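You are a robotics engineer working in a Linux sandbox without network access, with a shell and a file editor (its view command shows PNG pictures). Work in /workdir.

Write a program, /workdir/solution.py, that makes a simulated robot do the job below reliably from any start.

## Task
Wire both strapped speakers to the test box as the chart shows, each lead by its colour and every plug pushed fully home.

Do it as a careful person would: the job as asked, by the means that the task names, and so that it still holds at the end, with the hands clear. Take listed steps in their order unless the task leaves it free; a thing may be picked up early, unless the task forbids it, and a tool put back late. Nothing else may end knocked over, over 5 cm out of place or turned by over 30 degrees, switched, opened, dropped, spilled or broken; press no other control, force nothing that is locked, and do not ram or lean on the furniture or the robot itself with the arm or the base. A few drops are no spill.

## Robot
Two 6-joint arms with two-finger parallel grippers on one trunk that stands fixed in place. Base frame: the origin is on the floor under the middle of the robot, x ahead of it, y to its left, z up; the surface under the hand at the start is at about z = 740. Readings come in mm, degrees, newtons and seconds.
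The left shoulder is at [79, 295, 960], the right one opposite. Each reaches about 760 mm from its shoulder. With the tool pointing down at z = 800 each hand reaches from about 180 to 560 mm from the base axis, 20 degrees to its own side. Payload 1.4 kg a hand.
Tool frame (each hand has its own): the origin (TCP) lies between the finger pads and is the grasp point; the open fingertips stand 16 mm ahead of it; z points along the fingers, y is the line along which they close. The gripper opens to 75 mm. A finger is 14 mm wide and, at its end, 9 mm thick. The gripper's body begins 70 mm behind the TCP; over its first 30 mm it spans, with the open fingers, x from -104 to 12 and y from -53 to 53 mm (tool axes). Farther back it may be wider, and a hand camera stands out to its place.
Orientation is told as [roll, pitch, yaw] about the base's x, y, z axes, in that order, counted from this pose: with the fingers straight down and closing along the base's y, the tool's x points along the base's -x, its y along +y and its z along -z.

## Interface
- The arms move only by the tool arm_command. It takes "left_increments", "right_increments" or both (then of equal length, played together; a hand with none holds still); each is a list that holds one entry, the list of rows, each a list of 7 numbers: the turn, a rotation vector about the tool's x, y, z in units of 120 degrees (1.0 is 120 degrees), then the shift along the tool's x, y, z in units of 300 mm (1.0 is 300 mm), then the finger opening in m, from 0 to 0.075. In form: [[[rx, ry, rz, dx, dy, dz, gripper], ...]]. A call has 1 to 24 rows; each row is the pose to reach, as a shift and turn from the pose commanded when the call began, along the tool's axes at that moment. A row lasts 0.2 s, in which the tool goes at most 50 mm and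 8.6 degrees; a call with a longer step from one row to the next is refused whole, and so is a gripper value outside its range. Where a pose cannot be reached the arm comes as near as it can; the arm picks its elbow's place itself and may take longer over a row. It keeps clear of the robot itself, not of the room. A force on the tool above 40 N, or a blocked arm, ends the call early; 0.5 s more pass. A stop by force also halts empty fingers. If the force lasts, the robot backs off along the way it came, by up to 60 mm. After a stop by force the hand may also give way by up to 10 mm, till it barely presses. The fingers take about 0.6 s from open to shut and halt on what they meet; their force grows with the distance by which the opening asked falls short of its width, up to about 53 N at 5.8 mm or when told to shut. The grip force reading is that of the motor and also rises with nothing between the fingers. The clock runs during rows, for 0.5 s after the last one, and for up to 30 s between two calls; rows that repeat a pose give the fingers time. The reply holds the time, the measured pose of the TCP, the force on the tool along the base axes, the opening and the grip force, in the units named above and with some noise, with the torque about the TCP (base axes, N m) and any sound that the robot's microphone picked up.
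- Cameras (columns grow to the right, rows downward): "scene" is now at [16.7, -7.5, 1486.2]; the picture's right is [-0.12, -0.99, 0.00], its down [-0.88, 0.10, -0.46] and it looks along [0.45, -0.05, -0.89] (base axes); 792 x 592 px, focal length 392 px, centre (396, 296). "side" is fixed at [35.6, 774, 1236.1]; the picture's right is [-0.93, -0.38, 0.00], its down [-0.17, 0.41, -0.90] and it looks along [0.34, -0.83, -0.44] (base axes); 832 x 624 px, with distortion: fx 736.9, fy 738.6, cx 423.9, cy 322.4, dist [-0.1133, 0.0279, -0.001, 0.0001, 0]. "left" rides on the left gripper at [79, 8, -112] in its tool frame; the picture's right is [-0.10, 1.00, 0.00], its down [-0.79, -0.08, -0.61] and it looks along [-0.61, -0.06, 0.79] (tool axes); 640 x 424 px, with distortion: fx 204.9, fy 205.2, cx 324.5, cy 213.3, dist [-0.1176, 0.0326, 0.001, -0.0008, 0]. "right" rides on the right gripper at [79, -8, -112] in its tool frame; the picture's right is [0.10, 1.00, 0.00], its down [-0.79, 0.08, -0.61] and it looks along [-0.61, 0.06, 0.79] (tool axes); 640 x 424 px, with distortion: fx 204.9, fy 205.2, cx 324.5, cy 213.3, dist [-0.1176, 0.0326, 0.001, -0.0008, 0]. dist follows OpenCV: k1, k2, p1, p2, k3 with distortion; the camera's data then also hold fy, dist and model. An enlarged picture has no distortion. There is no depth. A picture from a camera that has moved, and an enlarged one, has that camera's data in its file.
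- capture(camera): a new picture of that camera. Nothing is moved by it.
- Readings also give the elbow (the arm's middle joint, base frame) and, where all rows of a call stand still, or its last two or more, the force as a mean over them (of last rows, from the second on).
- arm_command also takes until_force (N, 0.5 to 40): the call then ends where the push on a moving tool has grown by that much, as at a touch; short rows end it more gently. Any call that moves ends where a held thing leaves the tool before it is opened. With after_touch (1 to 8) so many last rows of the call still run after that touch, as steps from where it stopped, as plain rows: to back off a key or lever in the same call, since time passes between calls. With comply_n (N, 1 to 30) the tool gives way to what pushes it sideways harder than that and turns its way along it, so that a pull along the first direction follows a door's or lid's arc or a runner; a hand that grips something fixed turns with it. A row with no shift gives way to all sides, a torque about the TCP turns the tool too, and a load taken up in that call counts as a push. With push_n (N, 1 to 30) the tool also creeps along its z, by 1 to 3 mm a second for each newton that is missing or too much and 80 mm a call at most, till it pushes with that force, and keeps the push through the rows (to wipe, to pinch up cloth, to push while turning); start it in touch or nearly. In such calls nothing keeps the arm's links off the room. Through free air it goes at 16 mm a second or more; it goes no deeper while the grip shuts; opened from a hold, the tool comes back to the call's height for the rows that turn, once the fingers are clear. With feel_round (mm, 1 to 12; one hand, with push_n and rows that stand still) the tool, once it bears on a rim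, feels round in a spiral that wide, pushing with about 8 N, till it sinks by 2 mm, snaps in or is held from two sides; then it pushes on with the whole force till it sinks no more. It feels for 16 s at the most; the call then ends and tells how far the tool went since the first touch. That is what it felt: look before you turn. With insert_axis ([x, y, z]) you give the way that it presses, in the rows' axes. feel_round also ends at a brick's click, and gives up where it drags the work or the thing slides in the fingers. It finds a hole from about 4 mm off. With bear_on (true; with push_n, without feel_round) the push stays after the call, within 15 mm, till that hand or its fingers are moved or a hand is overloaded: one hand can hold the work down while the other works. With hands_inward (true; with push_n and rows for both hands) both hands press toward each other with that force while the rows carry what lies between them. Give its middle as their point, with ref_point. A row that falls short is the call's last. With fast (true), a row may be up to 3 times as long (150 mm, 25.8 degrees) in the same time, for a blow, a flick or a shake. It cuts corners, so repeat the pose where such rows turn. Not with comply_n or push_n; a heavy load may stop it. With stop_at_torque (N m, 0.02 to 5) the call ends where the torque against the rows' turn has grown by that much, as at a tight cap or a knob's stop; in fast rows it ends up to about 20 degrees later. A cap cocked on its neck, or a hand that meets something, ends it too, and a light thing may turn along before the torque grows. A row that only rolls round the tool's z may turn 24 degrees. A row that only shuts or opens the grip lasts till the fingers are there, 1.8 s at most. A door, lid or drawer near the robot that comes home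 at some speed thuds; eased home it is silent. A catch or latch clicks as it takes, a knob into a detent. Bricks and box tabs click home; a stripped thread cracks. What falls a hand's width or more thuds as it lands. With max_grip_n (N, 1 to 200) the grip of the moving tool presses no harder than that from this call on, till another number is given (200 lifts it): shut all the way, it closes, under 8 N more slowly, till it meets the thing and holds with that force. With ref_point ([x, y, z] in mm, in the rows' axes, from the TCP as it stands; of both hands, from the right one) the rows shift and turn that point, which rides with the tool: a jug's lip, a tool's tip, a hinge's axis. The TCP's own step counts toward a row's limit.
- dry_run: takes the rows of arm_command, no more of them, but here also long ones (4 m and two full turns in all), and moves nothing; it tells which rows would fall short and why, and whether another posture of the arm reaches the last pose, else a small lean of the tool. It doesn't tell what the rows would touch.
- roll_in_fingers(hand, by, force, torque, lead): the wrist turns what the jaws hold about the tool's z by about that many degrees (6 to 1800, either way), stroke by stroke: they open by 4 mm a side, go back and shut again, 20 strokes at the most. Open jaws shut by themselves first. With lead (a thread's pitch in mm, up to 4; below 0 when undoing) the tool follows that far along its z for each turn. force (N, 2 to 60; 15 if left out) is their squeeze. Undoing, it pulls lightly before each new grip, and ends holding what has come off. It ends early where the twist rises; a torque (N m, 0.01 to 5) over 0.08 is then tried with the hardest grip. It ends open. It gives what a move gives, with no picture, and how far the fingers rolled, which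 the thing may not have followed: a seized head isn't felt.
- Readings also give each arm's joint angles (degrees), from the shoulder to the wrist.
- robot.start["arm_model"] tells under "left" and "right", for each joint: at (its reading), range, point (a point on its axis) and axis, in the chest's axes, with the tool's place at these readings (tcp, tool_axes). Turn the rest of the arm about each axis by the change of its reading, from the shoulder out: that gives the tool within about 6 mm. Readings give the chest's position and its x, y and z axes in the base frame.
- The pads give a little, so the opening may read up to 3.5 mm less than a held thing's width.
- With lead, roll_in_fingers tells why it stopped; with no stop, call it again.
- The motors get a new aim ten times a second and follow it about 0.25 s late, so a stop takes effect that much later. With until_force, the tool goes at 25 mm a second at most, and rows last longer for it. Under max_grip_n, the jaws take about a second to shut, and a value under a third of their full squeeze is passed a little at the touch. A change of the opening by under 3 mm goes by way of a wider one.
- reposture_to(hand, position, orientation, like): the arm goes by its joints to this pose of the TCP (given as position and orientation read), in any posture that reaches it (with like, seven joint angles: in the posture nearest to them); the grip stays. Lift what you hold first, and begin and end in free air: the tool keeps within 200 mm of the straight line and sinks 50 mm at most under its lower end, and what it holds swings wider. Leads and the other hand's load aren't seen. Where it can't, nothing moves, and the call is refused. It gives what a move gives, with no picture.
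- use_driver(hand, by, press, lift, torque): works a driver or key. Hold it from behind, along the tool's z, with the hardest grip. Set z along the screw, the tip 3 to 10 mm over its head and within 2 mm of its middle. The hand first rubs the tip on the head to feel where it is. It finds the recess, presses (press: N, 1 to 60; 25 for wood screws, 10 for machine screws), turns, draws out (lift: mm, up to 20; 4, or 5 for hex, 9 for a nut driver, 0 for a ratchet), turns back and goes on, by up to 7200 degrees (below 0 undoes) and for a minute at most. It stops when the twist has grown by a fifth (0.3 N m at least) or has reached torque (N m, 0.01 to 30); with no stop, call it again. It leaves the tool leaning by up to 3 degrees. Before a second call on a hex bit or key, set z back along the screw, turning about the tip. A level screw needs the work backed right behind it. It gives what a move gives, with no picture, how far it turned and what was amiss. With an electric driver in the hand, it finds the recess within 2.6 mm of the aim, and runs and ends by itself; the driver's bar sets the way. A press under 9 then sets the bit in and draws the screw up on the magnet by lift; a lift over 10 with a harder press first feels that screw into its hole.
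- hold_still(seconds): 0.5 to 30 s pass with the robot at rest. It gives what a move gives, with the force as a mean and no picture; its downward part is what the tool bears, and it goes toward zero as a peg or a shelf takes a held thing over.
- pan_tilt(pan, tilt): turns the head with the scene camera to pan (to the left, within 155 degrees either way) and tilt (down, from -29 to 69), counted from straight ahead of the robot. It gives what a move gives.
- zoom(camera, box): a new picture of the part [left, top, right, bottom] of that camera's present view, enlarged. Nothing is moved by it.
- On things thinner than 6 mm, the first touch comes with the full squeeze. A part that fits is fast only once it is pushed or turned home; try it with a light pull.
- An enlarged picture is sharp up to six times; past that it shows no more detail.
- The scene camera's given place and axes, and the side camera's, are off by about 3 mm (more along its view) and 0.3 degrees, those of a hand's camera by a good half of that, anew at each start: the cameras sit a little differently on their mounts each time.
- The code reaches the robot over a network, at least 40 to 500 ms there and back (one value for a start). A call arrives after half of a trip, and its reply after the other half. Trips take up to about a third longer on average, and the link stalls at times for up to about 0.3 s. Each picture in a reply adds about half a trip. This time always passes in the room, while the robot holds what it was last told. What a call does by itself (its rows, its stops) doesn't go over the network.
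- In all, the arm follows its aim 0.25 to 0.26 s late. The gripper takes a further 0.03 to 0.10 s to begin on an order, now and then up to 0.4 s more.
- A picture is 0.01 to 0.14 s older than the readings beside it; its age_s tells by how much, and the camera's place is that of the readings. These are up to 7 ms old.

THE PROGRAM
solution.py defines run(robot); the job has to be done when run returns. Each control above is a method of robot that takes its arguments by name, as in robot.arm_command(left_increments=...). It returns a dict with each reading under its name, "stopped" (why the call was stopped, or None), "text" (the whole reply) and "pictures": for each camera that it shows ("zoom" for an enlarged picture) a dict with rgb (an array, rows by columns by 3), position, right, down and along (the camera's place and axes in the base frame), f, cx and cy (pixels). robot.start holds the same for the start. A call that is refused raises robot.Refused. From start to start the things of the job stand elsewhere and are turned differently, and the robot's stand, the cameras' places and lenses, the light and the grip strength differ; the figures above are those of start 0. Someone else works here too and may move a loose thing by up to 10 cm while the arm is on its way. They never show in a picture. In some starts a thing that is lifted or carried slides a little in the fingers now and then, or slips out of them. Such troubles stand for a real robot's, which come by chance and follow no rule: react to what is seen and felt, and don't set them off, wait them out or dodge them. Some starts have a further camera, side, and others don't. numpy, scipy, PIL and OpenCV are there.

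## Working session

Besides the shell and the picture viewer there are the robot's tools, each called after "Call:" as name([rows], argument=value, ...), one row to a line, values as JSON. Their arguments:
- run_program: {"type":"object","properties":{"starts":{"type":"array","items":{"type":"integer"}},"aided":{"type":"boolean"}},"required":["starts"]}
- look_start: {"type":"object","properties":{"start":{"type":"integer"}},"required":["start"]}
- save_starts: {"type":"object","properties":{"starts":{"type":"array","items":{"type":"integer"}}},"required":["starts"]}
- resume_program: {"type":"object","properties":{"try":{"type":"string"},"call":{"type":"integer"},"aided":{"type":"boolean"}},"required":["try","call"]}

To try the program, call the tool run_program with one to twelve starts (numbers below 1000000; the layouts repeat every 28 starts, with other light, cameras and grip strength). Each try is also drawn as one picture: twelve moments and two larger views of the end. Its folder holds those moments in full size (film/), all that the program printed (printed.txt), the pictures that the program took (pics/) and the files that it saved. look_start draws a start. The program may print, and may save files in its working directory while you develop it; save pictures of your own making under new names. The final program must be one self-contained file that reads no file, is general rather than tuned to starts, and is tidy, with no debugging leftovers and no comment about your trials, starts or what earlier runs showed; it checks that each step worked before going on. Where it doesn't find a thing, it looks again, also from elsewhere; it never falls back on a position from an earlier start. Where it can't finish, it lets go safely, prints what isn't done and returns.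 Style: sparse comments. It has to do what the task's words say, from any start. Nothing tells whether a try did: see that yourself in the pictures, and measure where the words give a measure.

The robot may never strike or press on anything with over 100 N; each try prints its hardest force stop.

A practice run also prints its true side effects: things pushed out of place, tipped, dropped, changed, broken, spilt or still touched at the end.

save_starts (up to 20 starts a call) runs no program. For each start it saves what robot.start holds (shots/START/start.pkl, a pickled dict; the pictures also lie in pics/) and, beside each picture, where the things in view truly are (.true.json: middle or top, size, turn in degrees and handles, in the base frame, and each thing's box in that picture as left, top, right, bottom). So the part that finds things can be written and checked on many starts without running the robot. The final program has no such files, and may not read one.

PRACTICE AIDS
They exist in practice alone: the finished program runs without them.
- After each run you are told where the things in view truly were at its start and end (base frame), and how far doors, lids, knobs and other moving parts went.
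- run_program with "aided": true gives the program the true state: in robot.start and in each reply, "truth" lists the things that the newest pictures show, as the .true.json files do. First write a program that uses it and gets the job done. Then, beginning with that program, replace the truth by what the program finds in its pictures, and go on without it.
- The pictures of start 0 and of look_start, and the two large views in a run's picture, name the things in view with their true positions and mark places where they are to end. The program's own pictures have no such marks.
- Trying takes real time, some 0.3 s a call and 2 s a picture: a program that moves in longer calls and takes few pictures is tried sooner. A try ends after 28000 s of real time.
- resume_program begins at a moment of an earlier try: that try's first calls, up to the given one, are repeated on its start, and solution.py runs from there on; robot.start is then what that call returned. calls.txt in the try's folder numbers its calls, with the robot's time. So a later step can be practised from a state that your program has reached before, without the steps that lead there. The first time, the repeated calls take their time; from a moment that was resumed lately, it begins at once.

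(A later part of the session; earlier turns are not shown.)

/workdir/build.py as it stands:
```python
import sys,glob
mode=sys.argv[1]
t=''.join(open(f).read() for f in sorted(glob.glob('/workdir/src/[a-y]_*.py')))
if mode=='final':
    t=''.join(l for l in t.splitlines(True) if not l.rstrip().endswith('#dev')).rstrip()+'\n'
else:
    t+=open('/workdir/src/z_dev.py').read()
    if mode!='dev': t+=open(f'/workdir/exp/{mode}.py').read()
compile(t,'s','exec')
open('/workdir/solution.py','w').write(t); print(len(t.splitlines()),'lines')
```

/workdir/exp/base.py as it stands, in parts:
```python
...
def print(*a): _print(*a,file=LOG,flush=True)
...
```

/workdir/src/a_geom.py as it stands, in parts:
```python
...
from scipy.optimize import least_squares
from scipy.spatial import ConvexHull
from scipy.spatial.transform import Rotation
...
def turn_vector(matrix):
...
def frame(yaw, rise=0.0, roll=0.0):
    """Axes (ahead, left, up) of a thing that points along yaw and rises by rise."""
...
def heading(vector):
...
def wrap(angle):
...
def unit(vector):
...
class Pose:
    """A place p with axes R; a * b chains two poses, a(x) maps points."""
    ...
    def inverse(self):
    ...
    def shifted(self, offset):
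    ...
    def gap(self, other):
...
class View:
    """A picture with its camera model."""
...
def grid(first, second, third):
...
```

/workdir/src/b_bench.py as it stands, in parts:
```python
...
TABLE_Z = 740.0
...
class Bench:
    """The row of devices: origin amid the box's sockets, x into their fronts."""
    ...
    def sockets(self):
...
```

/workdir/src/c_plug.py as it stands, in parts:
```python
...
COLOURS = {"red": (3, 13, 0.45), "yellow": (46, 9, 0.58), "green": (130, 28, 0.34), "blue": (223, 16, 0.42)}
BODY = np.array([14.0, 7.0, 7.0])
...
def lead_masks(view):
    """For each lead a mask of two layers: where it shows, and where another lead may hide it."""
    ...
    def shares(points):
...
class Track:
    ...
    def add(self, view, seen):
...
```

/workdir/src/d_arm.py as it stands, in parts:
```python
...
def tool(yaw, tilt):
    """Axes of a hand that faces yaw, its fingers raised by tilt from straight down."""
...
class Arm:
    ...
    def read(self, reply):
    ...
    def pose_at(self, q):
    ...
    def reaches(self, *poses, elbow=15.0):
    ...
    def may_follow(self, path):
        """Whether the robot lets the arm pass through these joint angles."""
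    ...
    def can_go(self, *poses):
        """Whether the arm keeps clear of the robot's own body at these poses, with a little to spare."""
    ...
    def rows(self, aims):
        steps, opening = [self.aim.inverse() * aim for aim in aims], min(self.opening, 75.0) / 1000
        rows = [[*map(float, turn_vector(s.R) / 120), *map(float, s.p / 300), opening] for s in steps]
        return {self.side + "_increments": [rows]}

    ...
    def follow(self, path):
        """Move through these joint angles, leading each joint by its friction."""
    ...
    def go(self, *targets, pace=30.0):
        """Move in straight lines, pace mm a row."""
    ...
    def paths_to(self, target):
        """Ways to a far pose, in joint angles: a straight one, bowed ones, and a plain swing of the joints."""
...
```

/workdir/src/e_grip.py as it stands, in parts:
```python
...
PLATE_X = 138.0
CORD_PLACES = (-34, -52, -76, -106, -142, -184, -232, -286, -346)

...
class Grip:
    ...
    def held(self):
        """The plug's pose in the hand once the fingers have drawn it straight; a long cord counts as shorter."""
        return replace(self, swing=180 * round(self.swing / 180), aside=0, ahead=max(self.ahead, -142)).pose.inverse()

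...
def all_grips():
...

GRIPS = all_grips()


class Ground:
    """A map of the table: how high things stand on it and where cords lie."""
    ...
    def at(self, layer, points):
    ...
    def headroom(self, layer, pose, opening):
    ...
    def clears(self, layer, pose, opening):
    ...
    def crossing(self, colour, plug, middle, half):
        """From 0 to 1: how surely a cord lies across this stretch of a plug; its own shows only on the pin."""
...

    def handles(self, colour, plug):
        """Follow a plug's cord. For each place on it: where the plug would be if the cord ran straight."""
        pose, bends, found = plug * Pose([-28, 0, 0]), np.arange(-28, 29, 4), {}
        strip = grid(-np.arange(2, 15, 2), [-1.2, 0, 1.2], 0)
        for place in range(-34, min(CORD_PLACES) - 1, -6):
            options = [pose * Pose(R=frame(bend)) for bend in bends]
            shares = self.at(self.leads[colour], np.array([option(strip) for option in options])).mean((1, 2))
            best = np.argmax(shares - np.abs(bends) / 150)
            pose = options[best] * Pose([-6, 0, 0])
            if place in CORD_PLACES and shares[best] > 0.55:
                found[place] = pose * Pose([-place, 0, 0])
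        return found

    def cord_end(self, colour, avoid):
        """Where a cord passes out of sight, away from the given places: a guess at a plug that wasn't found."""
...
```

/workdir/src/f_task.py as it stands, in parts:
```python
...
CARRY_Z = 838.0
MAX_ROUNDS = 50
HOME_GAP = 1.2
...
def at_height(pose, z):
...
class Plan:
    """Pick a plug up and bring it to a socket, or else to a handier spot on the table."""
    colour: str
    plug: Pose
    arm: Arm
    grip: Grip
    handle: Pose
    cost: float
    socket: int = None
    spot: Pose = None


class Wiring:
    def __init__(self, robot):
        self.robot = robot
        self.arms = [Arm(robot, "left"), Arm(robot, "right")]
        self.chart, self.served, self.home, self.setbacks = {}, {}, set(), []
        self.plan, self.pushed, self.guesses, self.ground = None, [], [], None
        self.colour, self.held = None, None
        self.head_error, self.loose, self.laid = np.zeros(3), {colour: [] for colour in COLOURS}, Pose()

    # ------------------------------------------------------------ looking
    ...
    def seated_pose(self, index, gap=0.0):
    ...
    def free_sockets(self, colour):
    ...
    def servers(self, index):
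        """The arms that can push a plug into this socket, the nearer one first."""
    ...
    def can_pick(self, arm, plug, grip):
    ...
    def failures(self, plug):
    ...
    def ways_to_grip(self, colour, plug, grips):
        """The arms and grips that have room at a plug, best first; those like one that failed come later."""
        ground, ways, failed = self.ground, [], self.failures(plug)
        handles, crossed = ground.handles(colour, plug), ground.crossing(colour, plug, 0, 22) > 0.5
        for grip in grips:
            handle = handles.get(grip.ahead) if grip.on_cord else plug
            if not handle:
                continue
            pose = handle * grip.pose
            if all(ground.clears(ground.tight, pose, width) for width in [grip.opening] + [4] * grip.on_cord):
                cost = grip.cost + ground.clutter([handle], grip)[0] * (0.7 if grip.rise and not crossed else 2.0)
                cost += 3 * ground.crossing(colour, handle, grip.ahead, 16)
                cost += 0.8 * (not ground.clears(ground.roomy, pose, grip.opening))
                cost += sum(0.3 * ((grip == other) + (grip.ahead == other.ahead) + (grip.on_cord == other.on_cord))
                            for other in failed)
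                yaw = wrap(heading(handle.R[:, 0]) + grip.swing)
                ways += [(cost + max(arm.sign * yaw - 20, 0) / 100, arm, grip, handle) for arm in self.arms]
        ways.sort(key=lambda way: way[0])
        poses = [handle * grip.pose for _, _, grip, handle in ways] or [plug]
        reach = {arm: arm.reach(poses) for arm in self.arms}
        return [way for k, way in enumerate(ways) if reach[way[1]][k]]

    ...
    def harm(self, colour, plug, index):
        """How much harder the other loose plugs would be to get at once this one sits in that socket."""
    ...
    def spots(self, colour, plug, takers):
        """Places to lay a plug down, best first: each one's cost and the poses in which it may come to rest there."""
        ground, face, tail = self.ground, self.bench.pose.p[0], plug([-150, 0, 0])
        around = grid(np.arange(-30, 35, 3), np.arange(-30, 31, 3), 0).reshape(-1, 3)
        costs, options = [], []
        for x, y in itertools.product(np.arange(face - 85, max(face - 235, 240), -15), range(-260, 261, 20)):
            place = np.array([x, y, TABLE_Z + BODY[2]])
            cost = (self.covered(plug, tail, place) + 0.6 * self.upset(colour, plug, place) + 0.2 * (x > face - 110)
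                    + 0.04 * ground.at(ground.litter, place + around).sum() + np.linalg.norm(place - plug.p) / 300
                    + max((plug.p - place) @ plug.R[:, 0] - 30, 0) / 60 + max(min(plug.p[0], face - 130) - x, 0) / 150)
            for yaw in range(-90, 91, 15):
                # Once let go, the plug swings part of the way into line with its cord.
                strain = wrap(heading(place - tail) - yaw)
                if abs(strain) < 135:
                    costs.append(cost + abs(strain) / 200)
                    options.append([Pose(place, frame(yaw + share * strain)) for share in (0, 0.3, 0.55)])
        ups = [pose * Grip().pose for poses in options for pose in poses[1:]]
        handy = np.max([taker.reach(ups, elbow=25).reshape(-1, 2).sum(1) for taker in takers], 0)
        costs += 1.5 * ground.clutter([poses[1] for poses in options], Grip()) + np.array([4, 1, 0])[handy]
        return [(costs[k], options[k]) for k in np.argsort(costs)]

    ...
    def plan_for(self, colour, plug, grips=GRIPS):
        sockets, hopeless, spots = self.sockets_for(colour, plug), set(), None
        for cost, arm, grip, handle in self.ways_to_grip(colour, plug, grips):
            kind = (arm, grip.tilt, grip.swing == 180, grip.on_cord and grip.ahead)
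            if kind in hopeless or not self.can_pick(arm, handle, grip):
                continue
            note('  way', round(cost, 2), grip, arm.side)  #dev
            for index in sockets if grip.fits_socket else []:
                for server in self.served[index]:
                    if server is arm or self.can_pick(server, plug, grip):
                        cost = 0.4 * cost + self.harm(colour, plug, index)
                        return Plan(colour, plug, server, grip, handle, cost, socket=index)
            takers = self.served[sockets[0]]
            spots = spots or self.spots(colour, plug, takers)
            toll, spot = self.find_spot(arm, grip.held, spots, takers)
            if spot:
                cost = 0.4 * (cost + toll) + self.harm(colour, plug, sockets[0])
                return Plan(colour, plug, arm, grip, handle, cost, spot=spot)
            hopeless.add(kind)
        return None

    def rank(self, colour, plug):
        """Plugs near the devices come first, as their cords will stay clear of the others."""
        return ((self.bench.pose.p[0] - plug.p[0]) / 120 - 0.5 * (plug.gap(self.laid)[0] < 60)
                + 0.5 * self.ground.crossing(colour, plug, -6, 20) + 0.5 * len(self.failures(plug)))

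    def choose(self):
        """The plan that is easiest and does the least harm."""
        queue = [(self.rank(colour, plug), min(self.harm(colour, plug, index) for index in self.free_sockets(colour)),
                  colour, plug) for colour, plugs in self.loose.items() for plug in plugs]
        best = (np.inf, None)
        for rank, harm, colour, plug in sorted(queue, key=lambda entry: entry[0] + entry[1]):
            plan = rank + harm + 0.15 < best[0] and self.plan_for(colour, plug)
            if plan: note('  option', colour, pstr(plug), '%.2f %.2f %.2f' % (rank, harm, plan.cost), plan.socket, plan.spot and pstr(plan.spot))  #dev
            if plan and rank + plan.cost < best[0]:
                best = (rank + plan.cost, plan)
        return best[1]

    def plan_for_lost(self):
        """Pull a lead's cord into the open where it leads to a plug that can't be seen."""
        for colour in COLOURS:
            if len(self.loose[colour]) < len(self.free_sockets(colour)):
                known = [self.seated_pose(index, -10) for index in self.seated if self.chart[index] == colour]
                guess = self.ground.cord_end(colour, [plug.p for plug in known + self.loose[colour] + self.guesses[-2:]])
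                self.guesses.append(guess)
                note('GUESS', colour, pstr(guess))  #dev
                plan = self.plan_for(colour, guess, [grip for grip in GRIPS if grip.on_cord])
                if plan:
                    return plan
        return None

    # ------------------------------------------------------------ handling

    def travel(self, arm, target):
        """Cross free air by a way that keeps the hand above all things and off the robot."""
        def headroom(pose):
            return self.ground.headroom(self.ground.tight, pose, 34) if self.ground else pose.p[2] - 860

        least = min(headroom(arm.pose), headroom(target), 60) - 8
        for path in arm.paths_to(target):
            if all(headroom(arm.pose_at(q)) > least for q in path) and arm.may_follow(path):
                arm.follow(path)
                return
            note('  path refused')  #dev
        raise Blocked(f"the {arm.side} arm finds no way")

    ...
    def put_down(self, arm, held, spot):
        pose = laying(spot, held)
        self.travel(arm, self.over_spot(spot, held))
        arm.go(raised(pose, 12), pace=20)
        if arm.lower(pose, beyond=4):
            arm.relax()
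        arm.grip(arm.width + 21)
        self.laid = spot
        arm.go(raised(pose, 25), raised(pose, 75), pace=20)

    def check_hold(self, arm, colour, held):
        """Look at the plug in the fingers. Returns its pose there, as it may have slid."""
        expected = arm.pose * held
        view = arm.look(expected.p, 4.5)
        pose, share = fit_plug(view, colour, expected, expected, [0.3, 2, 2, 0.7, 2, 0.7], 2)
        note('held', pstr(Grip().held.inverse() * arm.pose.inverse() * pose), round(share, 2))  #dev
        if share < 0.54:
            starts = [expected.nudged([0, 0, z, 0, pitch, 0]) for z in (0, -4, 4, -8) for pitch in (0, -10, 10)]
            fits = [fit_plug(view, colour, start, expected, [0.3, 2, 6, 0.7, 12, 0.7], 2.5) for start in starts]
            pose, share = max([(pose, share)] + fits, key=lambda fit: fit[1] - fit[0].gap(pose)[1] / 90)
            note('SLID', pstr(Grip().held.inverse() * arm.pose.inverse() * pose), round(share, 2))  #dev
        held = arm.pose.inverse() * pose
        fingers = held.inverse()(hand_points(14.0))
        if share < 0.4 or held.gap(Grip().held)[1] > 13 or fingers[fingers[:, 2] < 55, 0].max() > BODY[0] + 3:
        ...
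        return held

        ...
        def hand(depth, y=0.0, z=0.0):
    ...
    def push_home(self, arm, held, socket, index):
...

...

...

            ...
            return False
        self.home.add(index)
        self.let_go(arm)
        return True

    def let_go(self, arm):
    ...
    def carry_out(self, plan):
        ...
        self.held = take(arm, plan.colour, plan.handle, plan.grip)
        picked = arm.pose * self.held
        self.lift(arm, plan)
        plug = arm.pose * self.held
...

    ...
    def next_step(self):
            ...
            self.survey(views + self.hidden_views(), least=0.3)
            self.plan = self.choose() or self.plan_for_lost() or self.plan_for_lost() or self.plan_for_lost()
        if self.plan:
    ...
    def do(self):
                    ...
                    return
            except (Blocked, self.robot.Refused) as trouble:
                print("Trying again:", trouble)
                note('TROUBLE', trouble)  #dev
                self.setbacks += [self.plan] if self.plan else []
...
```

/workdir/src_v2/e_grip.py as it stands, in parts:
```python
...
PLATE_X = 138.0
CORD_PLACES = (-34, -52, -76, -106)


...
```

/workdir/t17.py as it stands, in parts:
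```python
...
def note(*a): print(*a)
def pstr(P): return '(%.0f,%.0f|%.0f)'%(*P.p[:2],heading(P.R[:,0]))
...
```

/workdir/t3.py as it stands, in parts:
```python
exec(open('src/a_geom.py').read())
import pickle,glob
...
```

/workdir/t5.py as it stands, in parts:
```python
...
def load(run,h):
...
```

View /workdir/viz/a.png

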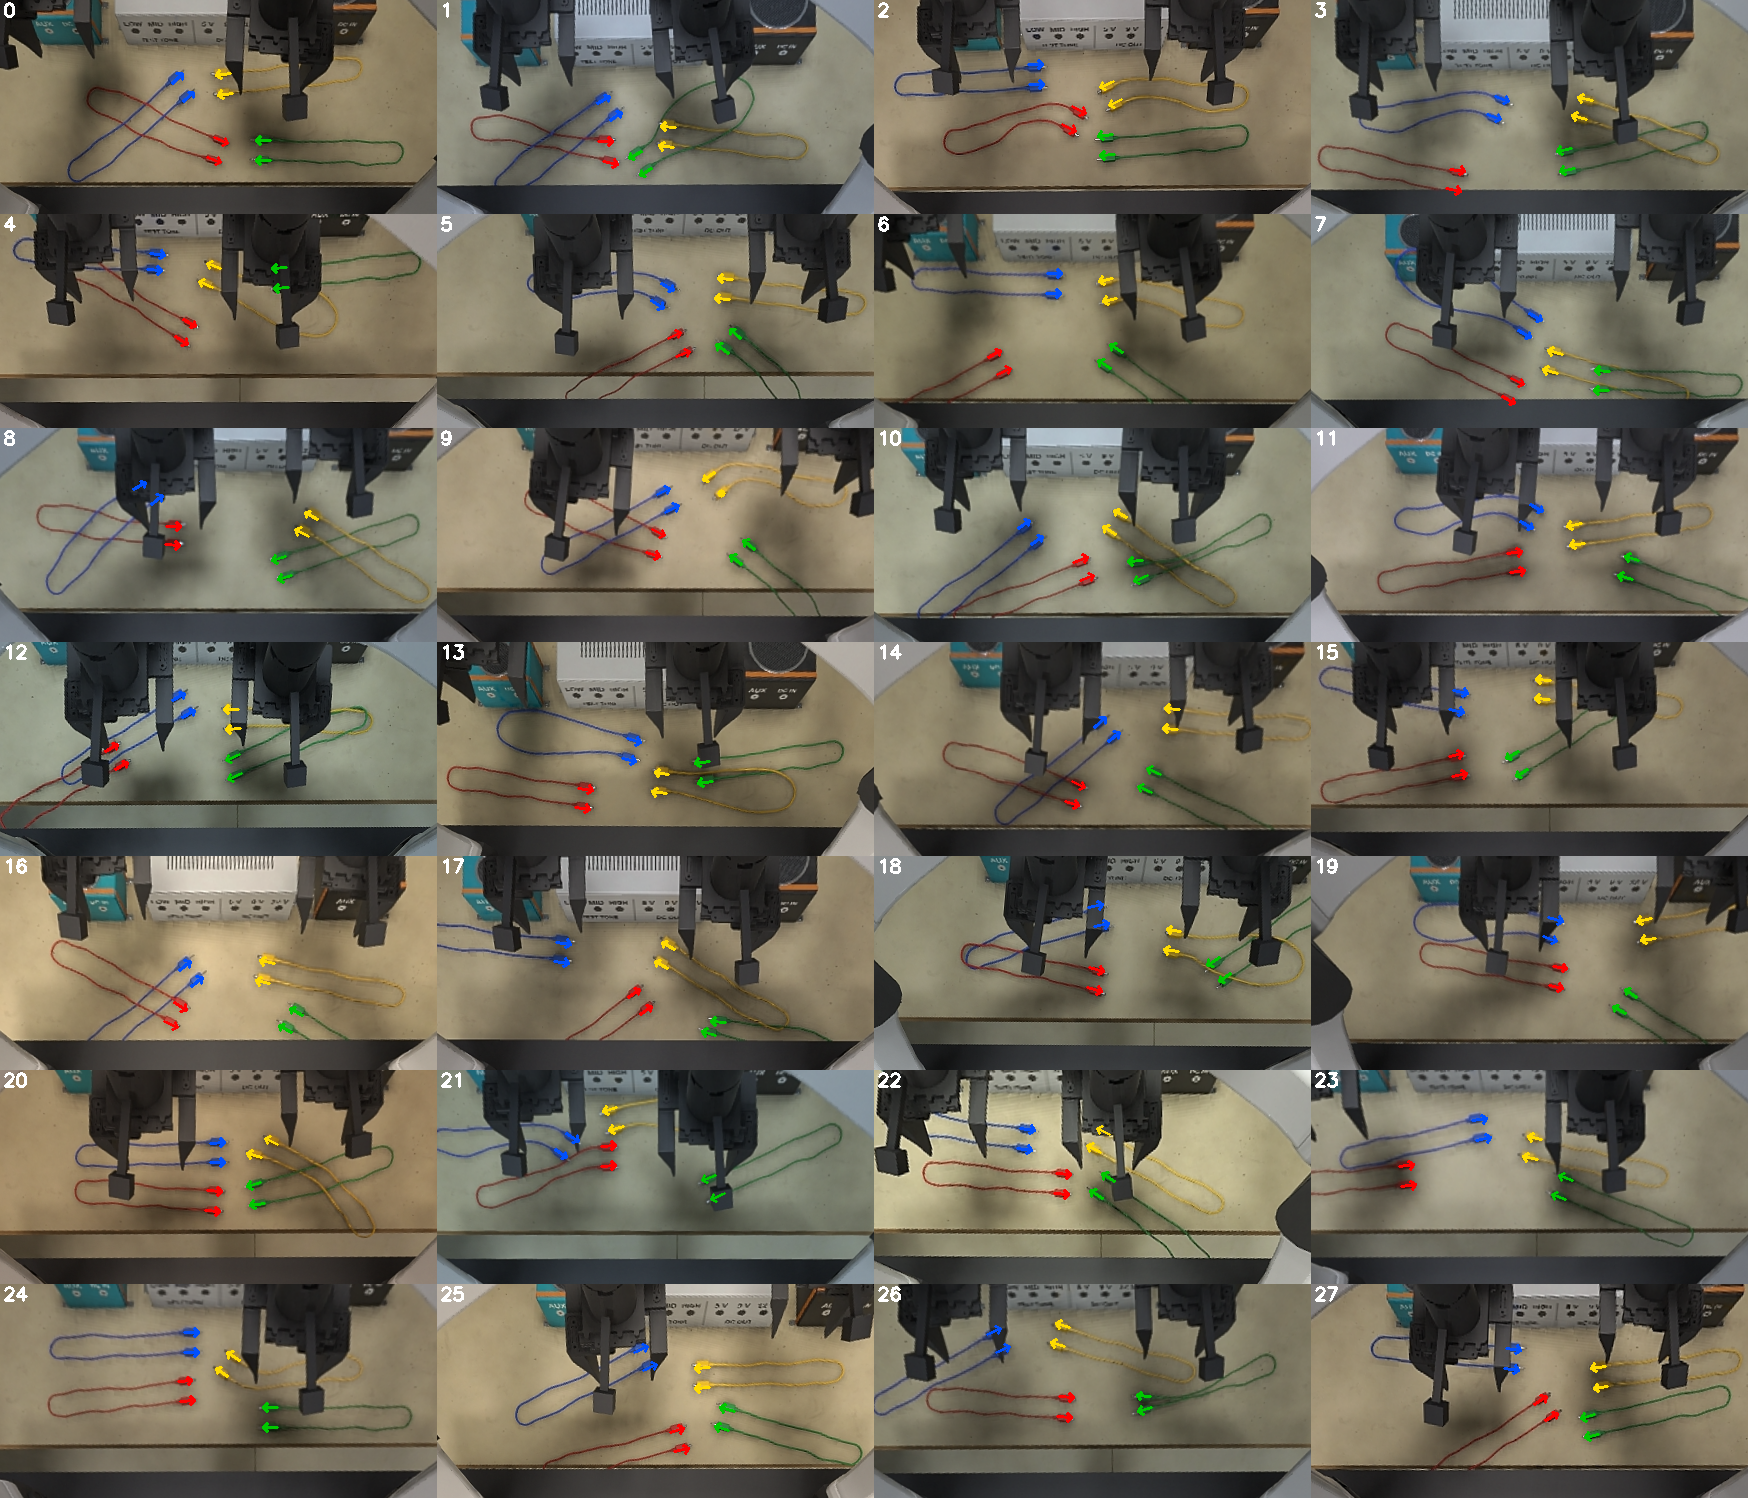

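```bash
cd /workdir; python - <<'E'
import re
def sub(f,a,b,n=1):
    t=open(f).read(); assert t.count(a)>=1,(f,a); assert n!=1 or t.count(a)==1,(f,a,t.count(a)); open(f,'w').write(t.replace(a,b))
sub('src/d_arm.py','''        steps, opening = [self.aim.inverse() * aim for aim in aims], min(self.opening, 75.0) / 1000
        rows = [[*map(float, turn_vector(s.R) / 120), *map(float, s.p / 300), opening] for s in steps]
''','''        rows, twist = [], np.zeros(3)
        for step in (self.aim.inverse() * aim for aim in aims):
            short = turn_vector(step.R)
            twist = min(short, short - 360 * unit(short + 1e-9), key=lambda way: np.linalg.norm(way - twist))
            rows.append([*map(float, twist / 120), *map(float, step.p / 300), min(self.opening, 75.0) / 1000])
''')
g='src/e_grip.py'
sub(g,'CORD_PLACES = (-34, -52, -76, -106, -142, -184, -232, -286, -346)','CORD_PLACES = (-34, -52, -76, -106)\nLEAD_LENGTH = 620.0')
sub(g,'''straight; a long cord counts as shorter."""
        return replace(self, swing=180 * round(self.swing / 180), aside=0, ahead=max(self.ahead, -142)).pose.inverse()''','''straight."""
        return replace(self, swing=180 * round(self.swing / 180), aside=0).pose.inverse()''')
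sub(g,'''    def handles(self, colour, plug):
        """Follow a plug's cord. For each place on it: where the plug would be if the cord ran straight."""''','''    def trace(self, colour, plug, length):
        """Follow a plug's cord. Returns its pose at each place behind the plug where it shows."""''')
sub(g,'range(-34, min(CORD_PLACES) - 1, -6)','range(-34, -length - 1, -6)')
sub(g,'''            if place in CORD_PLACES and shares[best] > 0.55:
                found[place] = pose * Pose([-place, 0, 0])
''','''            if shares[best] > 0.55:
                found[place] = pose
''')
f='src/f_task.py'
sub(f,'MAX_ROUNDS = 50','MAX_ROUNDS = 70')
sub(f,'''    """Pick a plug up and bring it to a socket, or else to a handier spot on the table."""''','''    """Bring a plug to a socket, or else to a handier spot on the table, or tug its cord to a pose of the hand."""''')
sub(f,'''    spot: Pose = None
''','''    spot: Pose = None
    tug: Pose = None
''')
sub(f,'''        self.head_error, self.loose, self.laid = np.zeros(3), {colour: [] for colour in COLOURS}, Pose()
''','''        self.head_error = np.zeros(3)
        self.loose, self.laid = {colour: [] for colour in COLOURS}, {colour: [] for colour in COLOURS}
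''')
sub(f,'''        handles, crossed = ground.handles(colour, plug), ground.crossing(colour, plug, 0, 22) > 0.5
        for grip in grips:
            handle = handles.get(grip.ahead) if grip.on_cord else plug
            if not handle:
                continue
''','''        cord, crossed = ground.trace(colour, plug, -min(CORD_PLACES)), ground.crossing(colour, plug, 0, 22) > 0.5
        for grip in grips:
            if grip.on_cord and grip.ahead not in cord:
                continue
            handle = cord[grip.ahead] * Pose([-grip.ahead, 0, 0]) if grip.on_cord else plug
''')
sub(f,'''max(min(plug.p[0], face - 130) - x, 0) / 150)
''','''max(min(plug.p[0], face - 130) - x, 0) / 150
                    + sum(np.exp(-(np.linalg.norm(place - spot.p) / 60) ** 2) for spot in self.laid[colour]))
''')
sub(f,'''                # Once let go, the plug swings part of the way into line with its cord.''','''                # Once let go, the plug swings part of the way into line with its cord and slides back a little.''')
sub(f,'''                    options.append([Pose(place, frame(yaw + share * strain)) for share in (0, 0.3, 0.55)])''','''                    options.append([Pose(place - back * unit(place - tail), frame(yaw + share * strain))
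                                    for share, back in ((0, 0), (0.3, 0), (0.65, 20))])''')
sub(f,'''                cost = 0.4 * (cost + toll) + self.harm(colour, plug, sockets[0])''','''                cost = 0.3 * (cost + toll) + self.harm(colour, plug, sockets[0])''')
sub(f,'''        return ((self.bench.pose.p[0] - plug.p[0]) / 120 - 0.5 * (plug.gap(self.laid)[0] < 60)
''','''        depth = self.bench.pose.p[0] - plug.p[0]
        return (depth / 70 - (depth < 85) - 0.7 * any(plug.gap(spot)[0] < 60 for spot in self.laid[colour])
''')
sub(f,'''            plan = rank + harm + 0.15 < best[0] and self.plan_for(colour, plug)
''','''            if rank + harm + 0.12 > best[0]:
                break
            plan = len(self.failures(plug)) % 4 == 3 and self.plan_tug(colour, plug) or self.plan_for(colour, plug)
''')
sub(f,'''    def rank(self, colour, plug):''','''    def other_ends(self, colour, plug):
        """Where the lead's other plug is, and where the head sees it against the table."""
        ends = [self.seated_pose(index) for index in self.seated if self.chart[index] == colour]
        ends += [other for other in self.loose[colour] if other is not plug]
        rays = [end.p - self.head.pose.p for end in ends]
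        return [(end, end.shifted(ray * (TABLE_Z + BODY[2] - end.p[2]) / ray[2])) for end, ray in zip(ends, rays)]

    def tug_aims(self, colour, plug, length):
        """Places for a hand that pulls a plug by this length of cord, best first, with their costs."""
        face = self.bench.pose.p[0]
        aims = grid(np.arange(face - 90, 240, -25), np.arange(-360, 361, 30), TABLE_Z + np.array([50, 110, 170]))
        aims = aims.reshape(-1, 3)
        for end, _ in self.other_ends(colour, plug):
            aims = aims[np.linalg.norm(aims - end([-30, 0, 0]), axis=1) < LEAD_LENGTH - length - 70]
        away, trail = (plug.p - aims)[:, :2], length - 15 - 0.75 * (aims[:, 2] - TABLE_Z)
        distance = np.linalg.norm(away, axis=1)
        rests = aims[:, :2] + unit(away) * trail[:, None]
        outside = np.linalg.norm(rests - np.clip(rests, [270, -250], [face - 130, 250]), axis=1)
        litter = self.ground.at(ndimage.uniform_filter(self.ground.litter, 30), rests[None])[0] if len(aims) else 0
        costs = outside / 30 + 8 * litter + distance / 400 + (aims[:, 2] - TABLE_Z) / 300 + length / 200
        return [(costs[k], aims[k]) for k in np.argsort(costs) if 30 < trail[k] < distance[k] - 40]

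    def plan_tug(self, colour, plug):
        """Pinch a cord wherever there is room and pull its plug, which is hard to get at, into the open."""
        ground, best = self.ground, None
        pinches = [(-place, pose) for place, pose in ground.trace(colour, plug, 400).items()]
        pinches += [(LEAD_LENGTH + place, pose) for _, end in self.other_ends(colour, plug)
                    for place, pose in ground.trace(colour, end, 520).items() if place < -150]
        options = [(self.tug_aims(colour, plug, length), pose * Pose([34, 0, 0])) for length, pose in pinches[::3]]
        for aims, stand_in in sorted([option for option in options if option[0]], key=lambda option: option[0][0][0]):
            if best and aims[0][0] + 1.3 > best.cost:
                break
            for cost, arm, grip, handle in self.ways_to_grip(colour, stand_in, PINCHES)[:6]:
                cost += sum(plan.handle.gap(handle)[0] < 40 for plan in self.setbacks)
                if (best and cost + aims[0][0] > best.cost) or not self.can_pick(arm, handle, grip):
                    continue
                yaw = arm.sign * np.clip(arm.sign * wrap(heading(handle.R[:, 0]) + grip.swing), -70, 0)
                for toll, aim in aims[:25]:
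                    high = Pose(aim, tool(yaw, 23))
                    low = at_height(high, TABLE_Z + 28)
                    if ground.clears(ground.roomy, low, 30) and arm.reaches(high, low) and arm.can_go(high, low):
                        if not best or cost + toll < best.cost:
                            best = Plan(colour, plug, arm, grip, handle, cost + toll, tug=high)
                        break
        return best and replace(best, cost=0.3 * best.cost)

    def rank(self, colour, plug):''')
t=open(f).read(); a=t.index('    def plan_for_lost'); b=t.index('    # ------------------------------------------------------------ handling')
t=t[:a]+'''    def last_resort(self):
        """Pull by its cord a plug that no grip gets at, or one that can't be seen."""
        for colour, plugs in self.loose.items():
            for plug in plugs:
                plan = self.plan_tug(colour, plug)
                if plan:
                    return plan
        for _, colour in itertools.product(range(3), COLOURS):
            if len(self.loose[colour]) < len(self.free_sockets(colour)):
                known = [end for _, end in self.other_ends(colour, None)]
                guess = self.ground.cord_end(colour, [plug.p for plug in known + self.guesses[-2:]])
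                self.guesses.append(guess)
                note('GUESS', colour, pstr(guess))  #dev
                plan = (self.plan_for(colour, guess, [grip for grip in GRIPS if grip.on_cord])
                        or self.plan_tug(colour, guess))
                if plan:
                    return plan
        return None

'''+t[b:]; open(f,'w').write(t)
sub(f,'self.choose() or self.plan_for_lost() or self.plan_for_lost() or self.plan_for_lost()','self.choose() or self.last_resort()')
sub(f,'''        for path in arm.paths_to(target):
            if all(headroom(arm.pose_at(q)) > least for q in path) and arm.may_follow(path):
                arm.follow(path)
                return
            note('  path refused')  #dev
''','''        for floor in (least, min(least, 12)):
            for path in arm.paths_to(target):
                if all(headroom(arm.pose_at(q)) > floor for q in path) and arm.may_follow(path):
                    arm.follow(path)
                    return
                note('  path refused')  #dev
''')
sub(f,'''        self.laid = spot
''','''        self.laid[self.colour].append(spot)
''')
sub(f,'''        self.home.add(index)
        self.let_go(arm)
''','''        self.home.add(index)
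        self.laid[self.chart[index]].clear()
        self.let_go(arm)
''')
sub(f,'''    def check_hold(self, arm, colour, held):''','''    def tug(self, arm, high):
        """Pull a pinched cord to this pose of the hand, and lay it down there."""
        arm.go(at_height(arm.pose, max(TABLE_Z + 70, high.p[2] - 60)), pace=20)
        self.travel(arm, high)
        arm.go(at_height(high, TABLE_Z + 28), pace=20)
        arm.grip(30.0)
        arm.go(at_height(high, TABLE_Z + 100), pace=20)

    def check_hold(self, arm, colour, held):''')
sub(f,'''        picked = arm.pose * self.held
''','''        if plan.tug:
            self.tug(arm, plan.tug)
            return
        picked = arm.pose * self.held
''')
sub(f,"plan.socket, plan.spot and pstr(plan.spot))  #dev\n            self.carry_out","plan.socket, plan.spot and pstr(plan.spot), plan.tug and ('TUG', plan.handle([-34, 0, 0])[:2].round(), plan.tug.p.round()))  #dev\n            self.carry_out")
sub(f,"            except (Blocked, self.robot.Refused) as trouble:\n                print(\"Trying again:\", trouble)\n","            except (Blocked, self.robot.Refused, np.linalg.LinAlgError, QhullError) as trouble:\n                print(\"Trying again:\", trouble)\n")
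sub('src/a_geom.py','from scipy.spatial import ConvexHull','from scipy.spatial import ConvexHull, QhullError')
sub(g,'GRIPS = all_grips()\n','GRIPS = all_grips()\nPINCHES = [grip for grip in GRIPS if grip.ahead == CORD_PLACES[0]]\n')
E
python build.py dev; cat t17.py; python -c "import scipy; print(scipy.__version__)"; python -c "
import json;print(json.dumps(json.load(open('shots/3/pics/000_scene.true.json')))[:1500])" 2>&1 | head -5; ls shots/3 shots/3/pics
```

```text
1734 lines
exec(open('dv.py').read())
import re
def note(*a): print(*a)
def pstr(P): return '(%.0f,%.0f|%.0f)'%(*P.p[:2],heading(P.R[:,0]))
class Fake:
    def __init__(s,n): s.start=pickle.load(open(f'shots/{n}/start.pkl','rb'))
    def dry_run(s,**k): return {'text':''}
def bench_of(run):
    l=[l for l in open(rundir(run)+'/log.txt') if '] bench' in l][0]
    a=[np.array(x.split(),float) for x in re.findall(r'\[([-\d\. ]+)\]',l.split('bench')[1])]
    return Bench(Pose(a[0],frame(a[1][0])),a[2]), (a[3] if len(a)>3 else np.zeros(3))
def job(run,k,least=0.5):
    J=Wiring(Fake(0)); J.bench,e=bench_of(run)
    J.chart={0: 'green', 1: 'red', 2: 'blue', 4: 'green', 5: 'red', 7: 'yellow', 8: 'blue', 9: 'yellow'}
    J.served={i:J.servers(i) for i in J.chart}
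    V=[view_of(run,k-1),view_of(run,k)]
    for v in V: v.pose=v.pose.shifted(e)
    t=time.time(); J.survey(V,least); J.V=V
    return J
if __name__=='__main__':
  for a in sys.argv[1:]:
    run,k=a.split(':'); J=job(run,int(k),0.3); t=time.time(); p=J.choose()
    if p: print('  ->',p.colour,pstr(p.plug),p.arm.side,p.grip,p.socket,p.spot and pstr(p.spot),'%.0fs'%(time.time()-t))
1.16.1
{"time_s": 0.0, "things": [{"name": "green audio lead", "centre": [287.0, -249.0, 744.0], "corners": [[274.0, -102.0, 747.0], [231.0, -108.0, 747.0], [301.0, -381.0, 746.0], [333.0, -378.0, 744.0]], "top_z": 747.0, "box": [461, 333, 592, 369]}, {"name": "green audio plug", "centre": [226.0, -85.0, 747.0], "size": [14.0, 14.0, 52.0], "yaw": 163.0, "tilt": 90, "foot_top_z": [740.0, 754.0], "box": [439, 365, 463, 373]}, {"name": "green audio plug", "centre": [270.0, -78.0, 747.0], "size": [14.0, 14.0, 52.0], "yaw": -135.0, "tilt": 90, "foot_top_z": [740.0, 754.0], "box": [437, 345, 461, 353]}, {"name": "blue audio lead", "centre": [362.0, 235.0, 743.0], "corners": [[354.0, 370.0, 742.0], [326.0, 363.0, 742.0], [351.0, 99.0, 747.0], [391.0, 82.0, 747.0]], "top_z": 747.0, "box": [254, 286, 381, 314]}, {"name": "blue audio plug", "centre": [342.0, 77.0, 747.0], "size": [14.0, 14.0, 52.0], "yaw": -69.0, "tilt": 90, "foot_top_z": [740.0, 754.0], "box": [371, 305, 391, 317]}, {"name": "blue audio plug", "centre": [382.0, 60.0, 747.0], "size": [14.0, 14.0, 52.0], "yaw": 87.0, "tilt": 90, "foot_top_z": [740.0, 754.0], "box": [381, 291, 401, 302]}, {"name": "red power lead", "centre": [238.0, 328.0, 743.0], "corners": [[246.0, 460.0, 742.0], [186.0, 187.0, 747.0], [229.0, 179.0, 747.0], [282.0, 451.0, 742.0]], "top_z": 747.0, "box": [204, 319, 327, 373]}, {"name": "red power plug", "centre": [182.0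, 166.0, 747.0], "size": [14.0, 14.0, 48.0], "yaw": 39.0, "tilt": 90, "foot_top_z": [740.0,
shots/3:
pics
start.pkl

shots/3/pics:
000_left.json
000_left.png
000_left.true.json
000_right.json
000_right.png
000_right.true.json
000_scene.json
000_scene.png
000_scene.true.json
000_side.json
000_side.png
000_side.true.json
```

```bash
cd /workdir; cat > t26.py <<'E'
exec(open('dv.py').read())
def note(*a): pass
def pstr(P): return '(%.0f,%.0f|%.0f)'%(*P.p[:2],heading(P.R[:,0]))
L=pickle.load(open('layouts.pkl','rb'))
class Fake:
    def __init__(s,n): s.start=pickle.load(open(f'shots/{n}/start.pkl','rb'))
    def dry_run(s,**k): return {'text':''}
B={1:(455,46),13:(455,43),17:(455,44),19:(495,-101),21:(545,46),23:(551,101),26:(544,48),3:(445,43),4:(549,45),5:(553,-60),7:(452,-51),8:(504,-59),0:(500,50)}
for n in [int(a) for a in sys.argv[1:]]:
    J=Wiring(Fake(n)); J.bench=Bench(Pose([*B[n],787.5]),np.array([298,242,120,75,30,-30,-75,-120,-250,-310.]))
    J.chart={0: 'green', 1: 'red', 2: 'blue', 4: 'green', 5: 'red', 7: 'yellow', 8: 'blue', 9: 'yellow'}
    J.served={i:J.servers(i) for i in J.chart}
    J.head=v=View(J.robot.start['pictures']['scene'])
    J.loose={c:[Pose([p[0],p[1],747],frame(h)) for cc,p,h in L[n] if cc==c] for c in COLOURS}; J.seated=set()
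    J.ground=Ground(J.bench,J.seated,J.loose,[(v,lead_masks(v))])
    for c in COLOURS:
        for a,b in (J.loose[c],J.loose[c][::-1]):
            tr=J.ground.trace(c,a,700)
            if not tr: continue
            k=min(tr,key=lambda k:np.linalg.norm(tr[k].p-b([-40,0,0]))); d=np.linalg.norm(tr[k].p-b([-40,0,0]))
            t=time.time(); p=J.plan_tug(c,a) if a.p[0]<235 else None
            print(n,c,pstr(a),len(tr),'L',40-k if d<8 else '-',p and (p.arm.side,p.grip.tilt,p.grip.swing,p.handle([-34,0,0])[:2].round(),p.tug.p.round(),round(p.cost,2),'%.0fs'%(time.time()-t)))
E
python t26.py 3 0 13 7 1
```

```text
3 red (182,166|-101) 13 L - ('left', 23, 180, array([209., 341.]), array([355., 180., 850.]), np.float64(1.54), '0s')
3 green (270,-78|99) 3 L - None
0 red (248,9|-107) 62 L 656 None
0 red (291,-7|-112) 58 L 650 None
0 yellow (393,-16|98) 6 L - None
0 green (291,-100|90) 1 L - None
13 red (233,160|-98) 33 L - ('left', 23, 0, array([259., 274.]), array([340.,  60., 790.]), np.float64(0.83), '0s')
13 red (276,153|-100) 18 L - None
13 yellow (268,-10|82) 95 L 638 None
13 yellow (311,-15|85) 97 L 638 None
13 green (291,-111|99) 10 L - None
13 blue (383,47|-105) 3 L - None
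7 red (191,45|-118) 13 L - ('left', 46, 0, array([230., 124.]), array([312.,  30., 790.]), np.float64(0.73), '0s')
7 red (231,26|-115) 7 L - ('left', 46, 0, array([274., 116.]), array([337.,  30., 790.]), np.float64(0.72), '0s')
1 red (242,99|-103) 7 L - None
1 blue (344,87|-54) 3 L - None
1 blue (379,113|-60) 7 L - None
```

```bash
cd /workdir; sed -i 's/LEAD_LENGTH = 620.0/LEAD_LENGTH = 645.0/' src/e_grip.py; python build.py dev
```

```text
1734 lines
```

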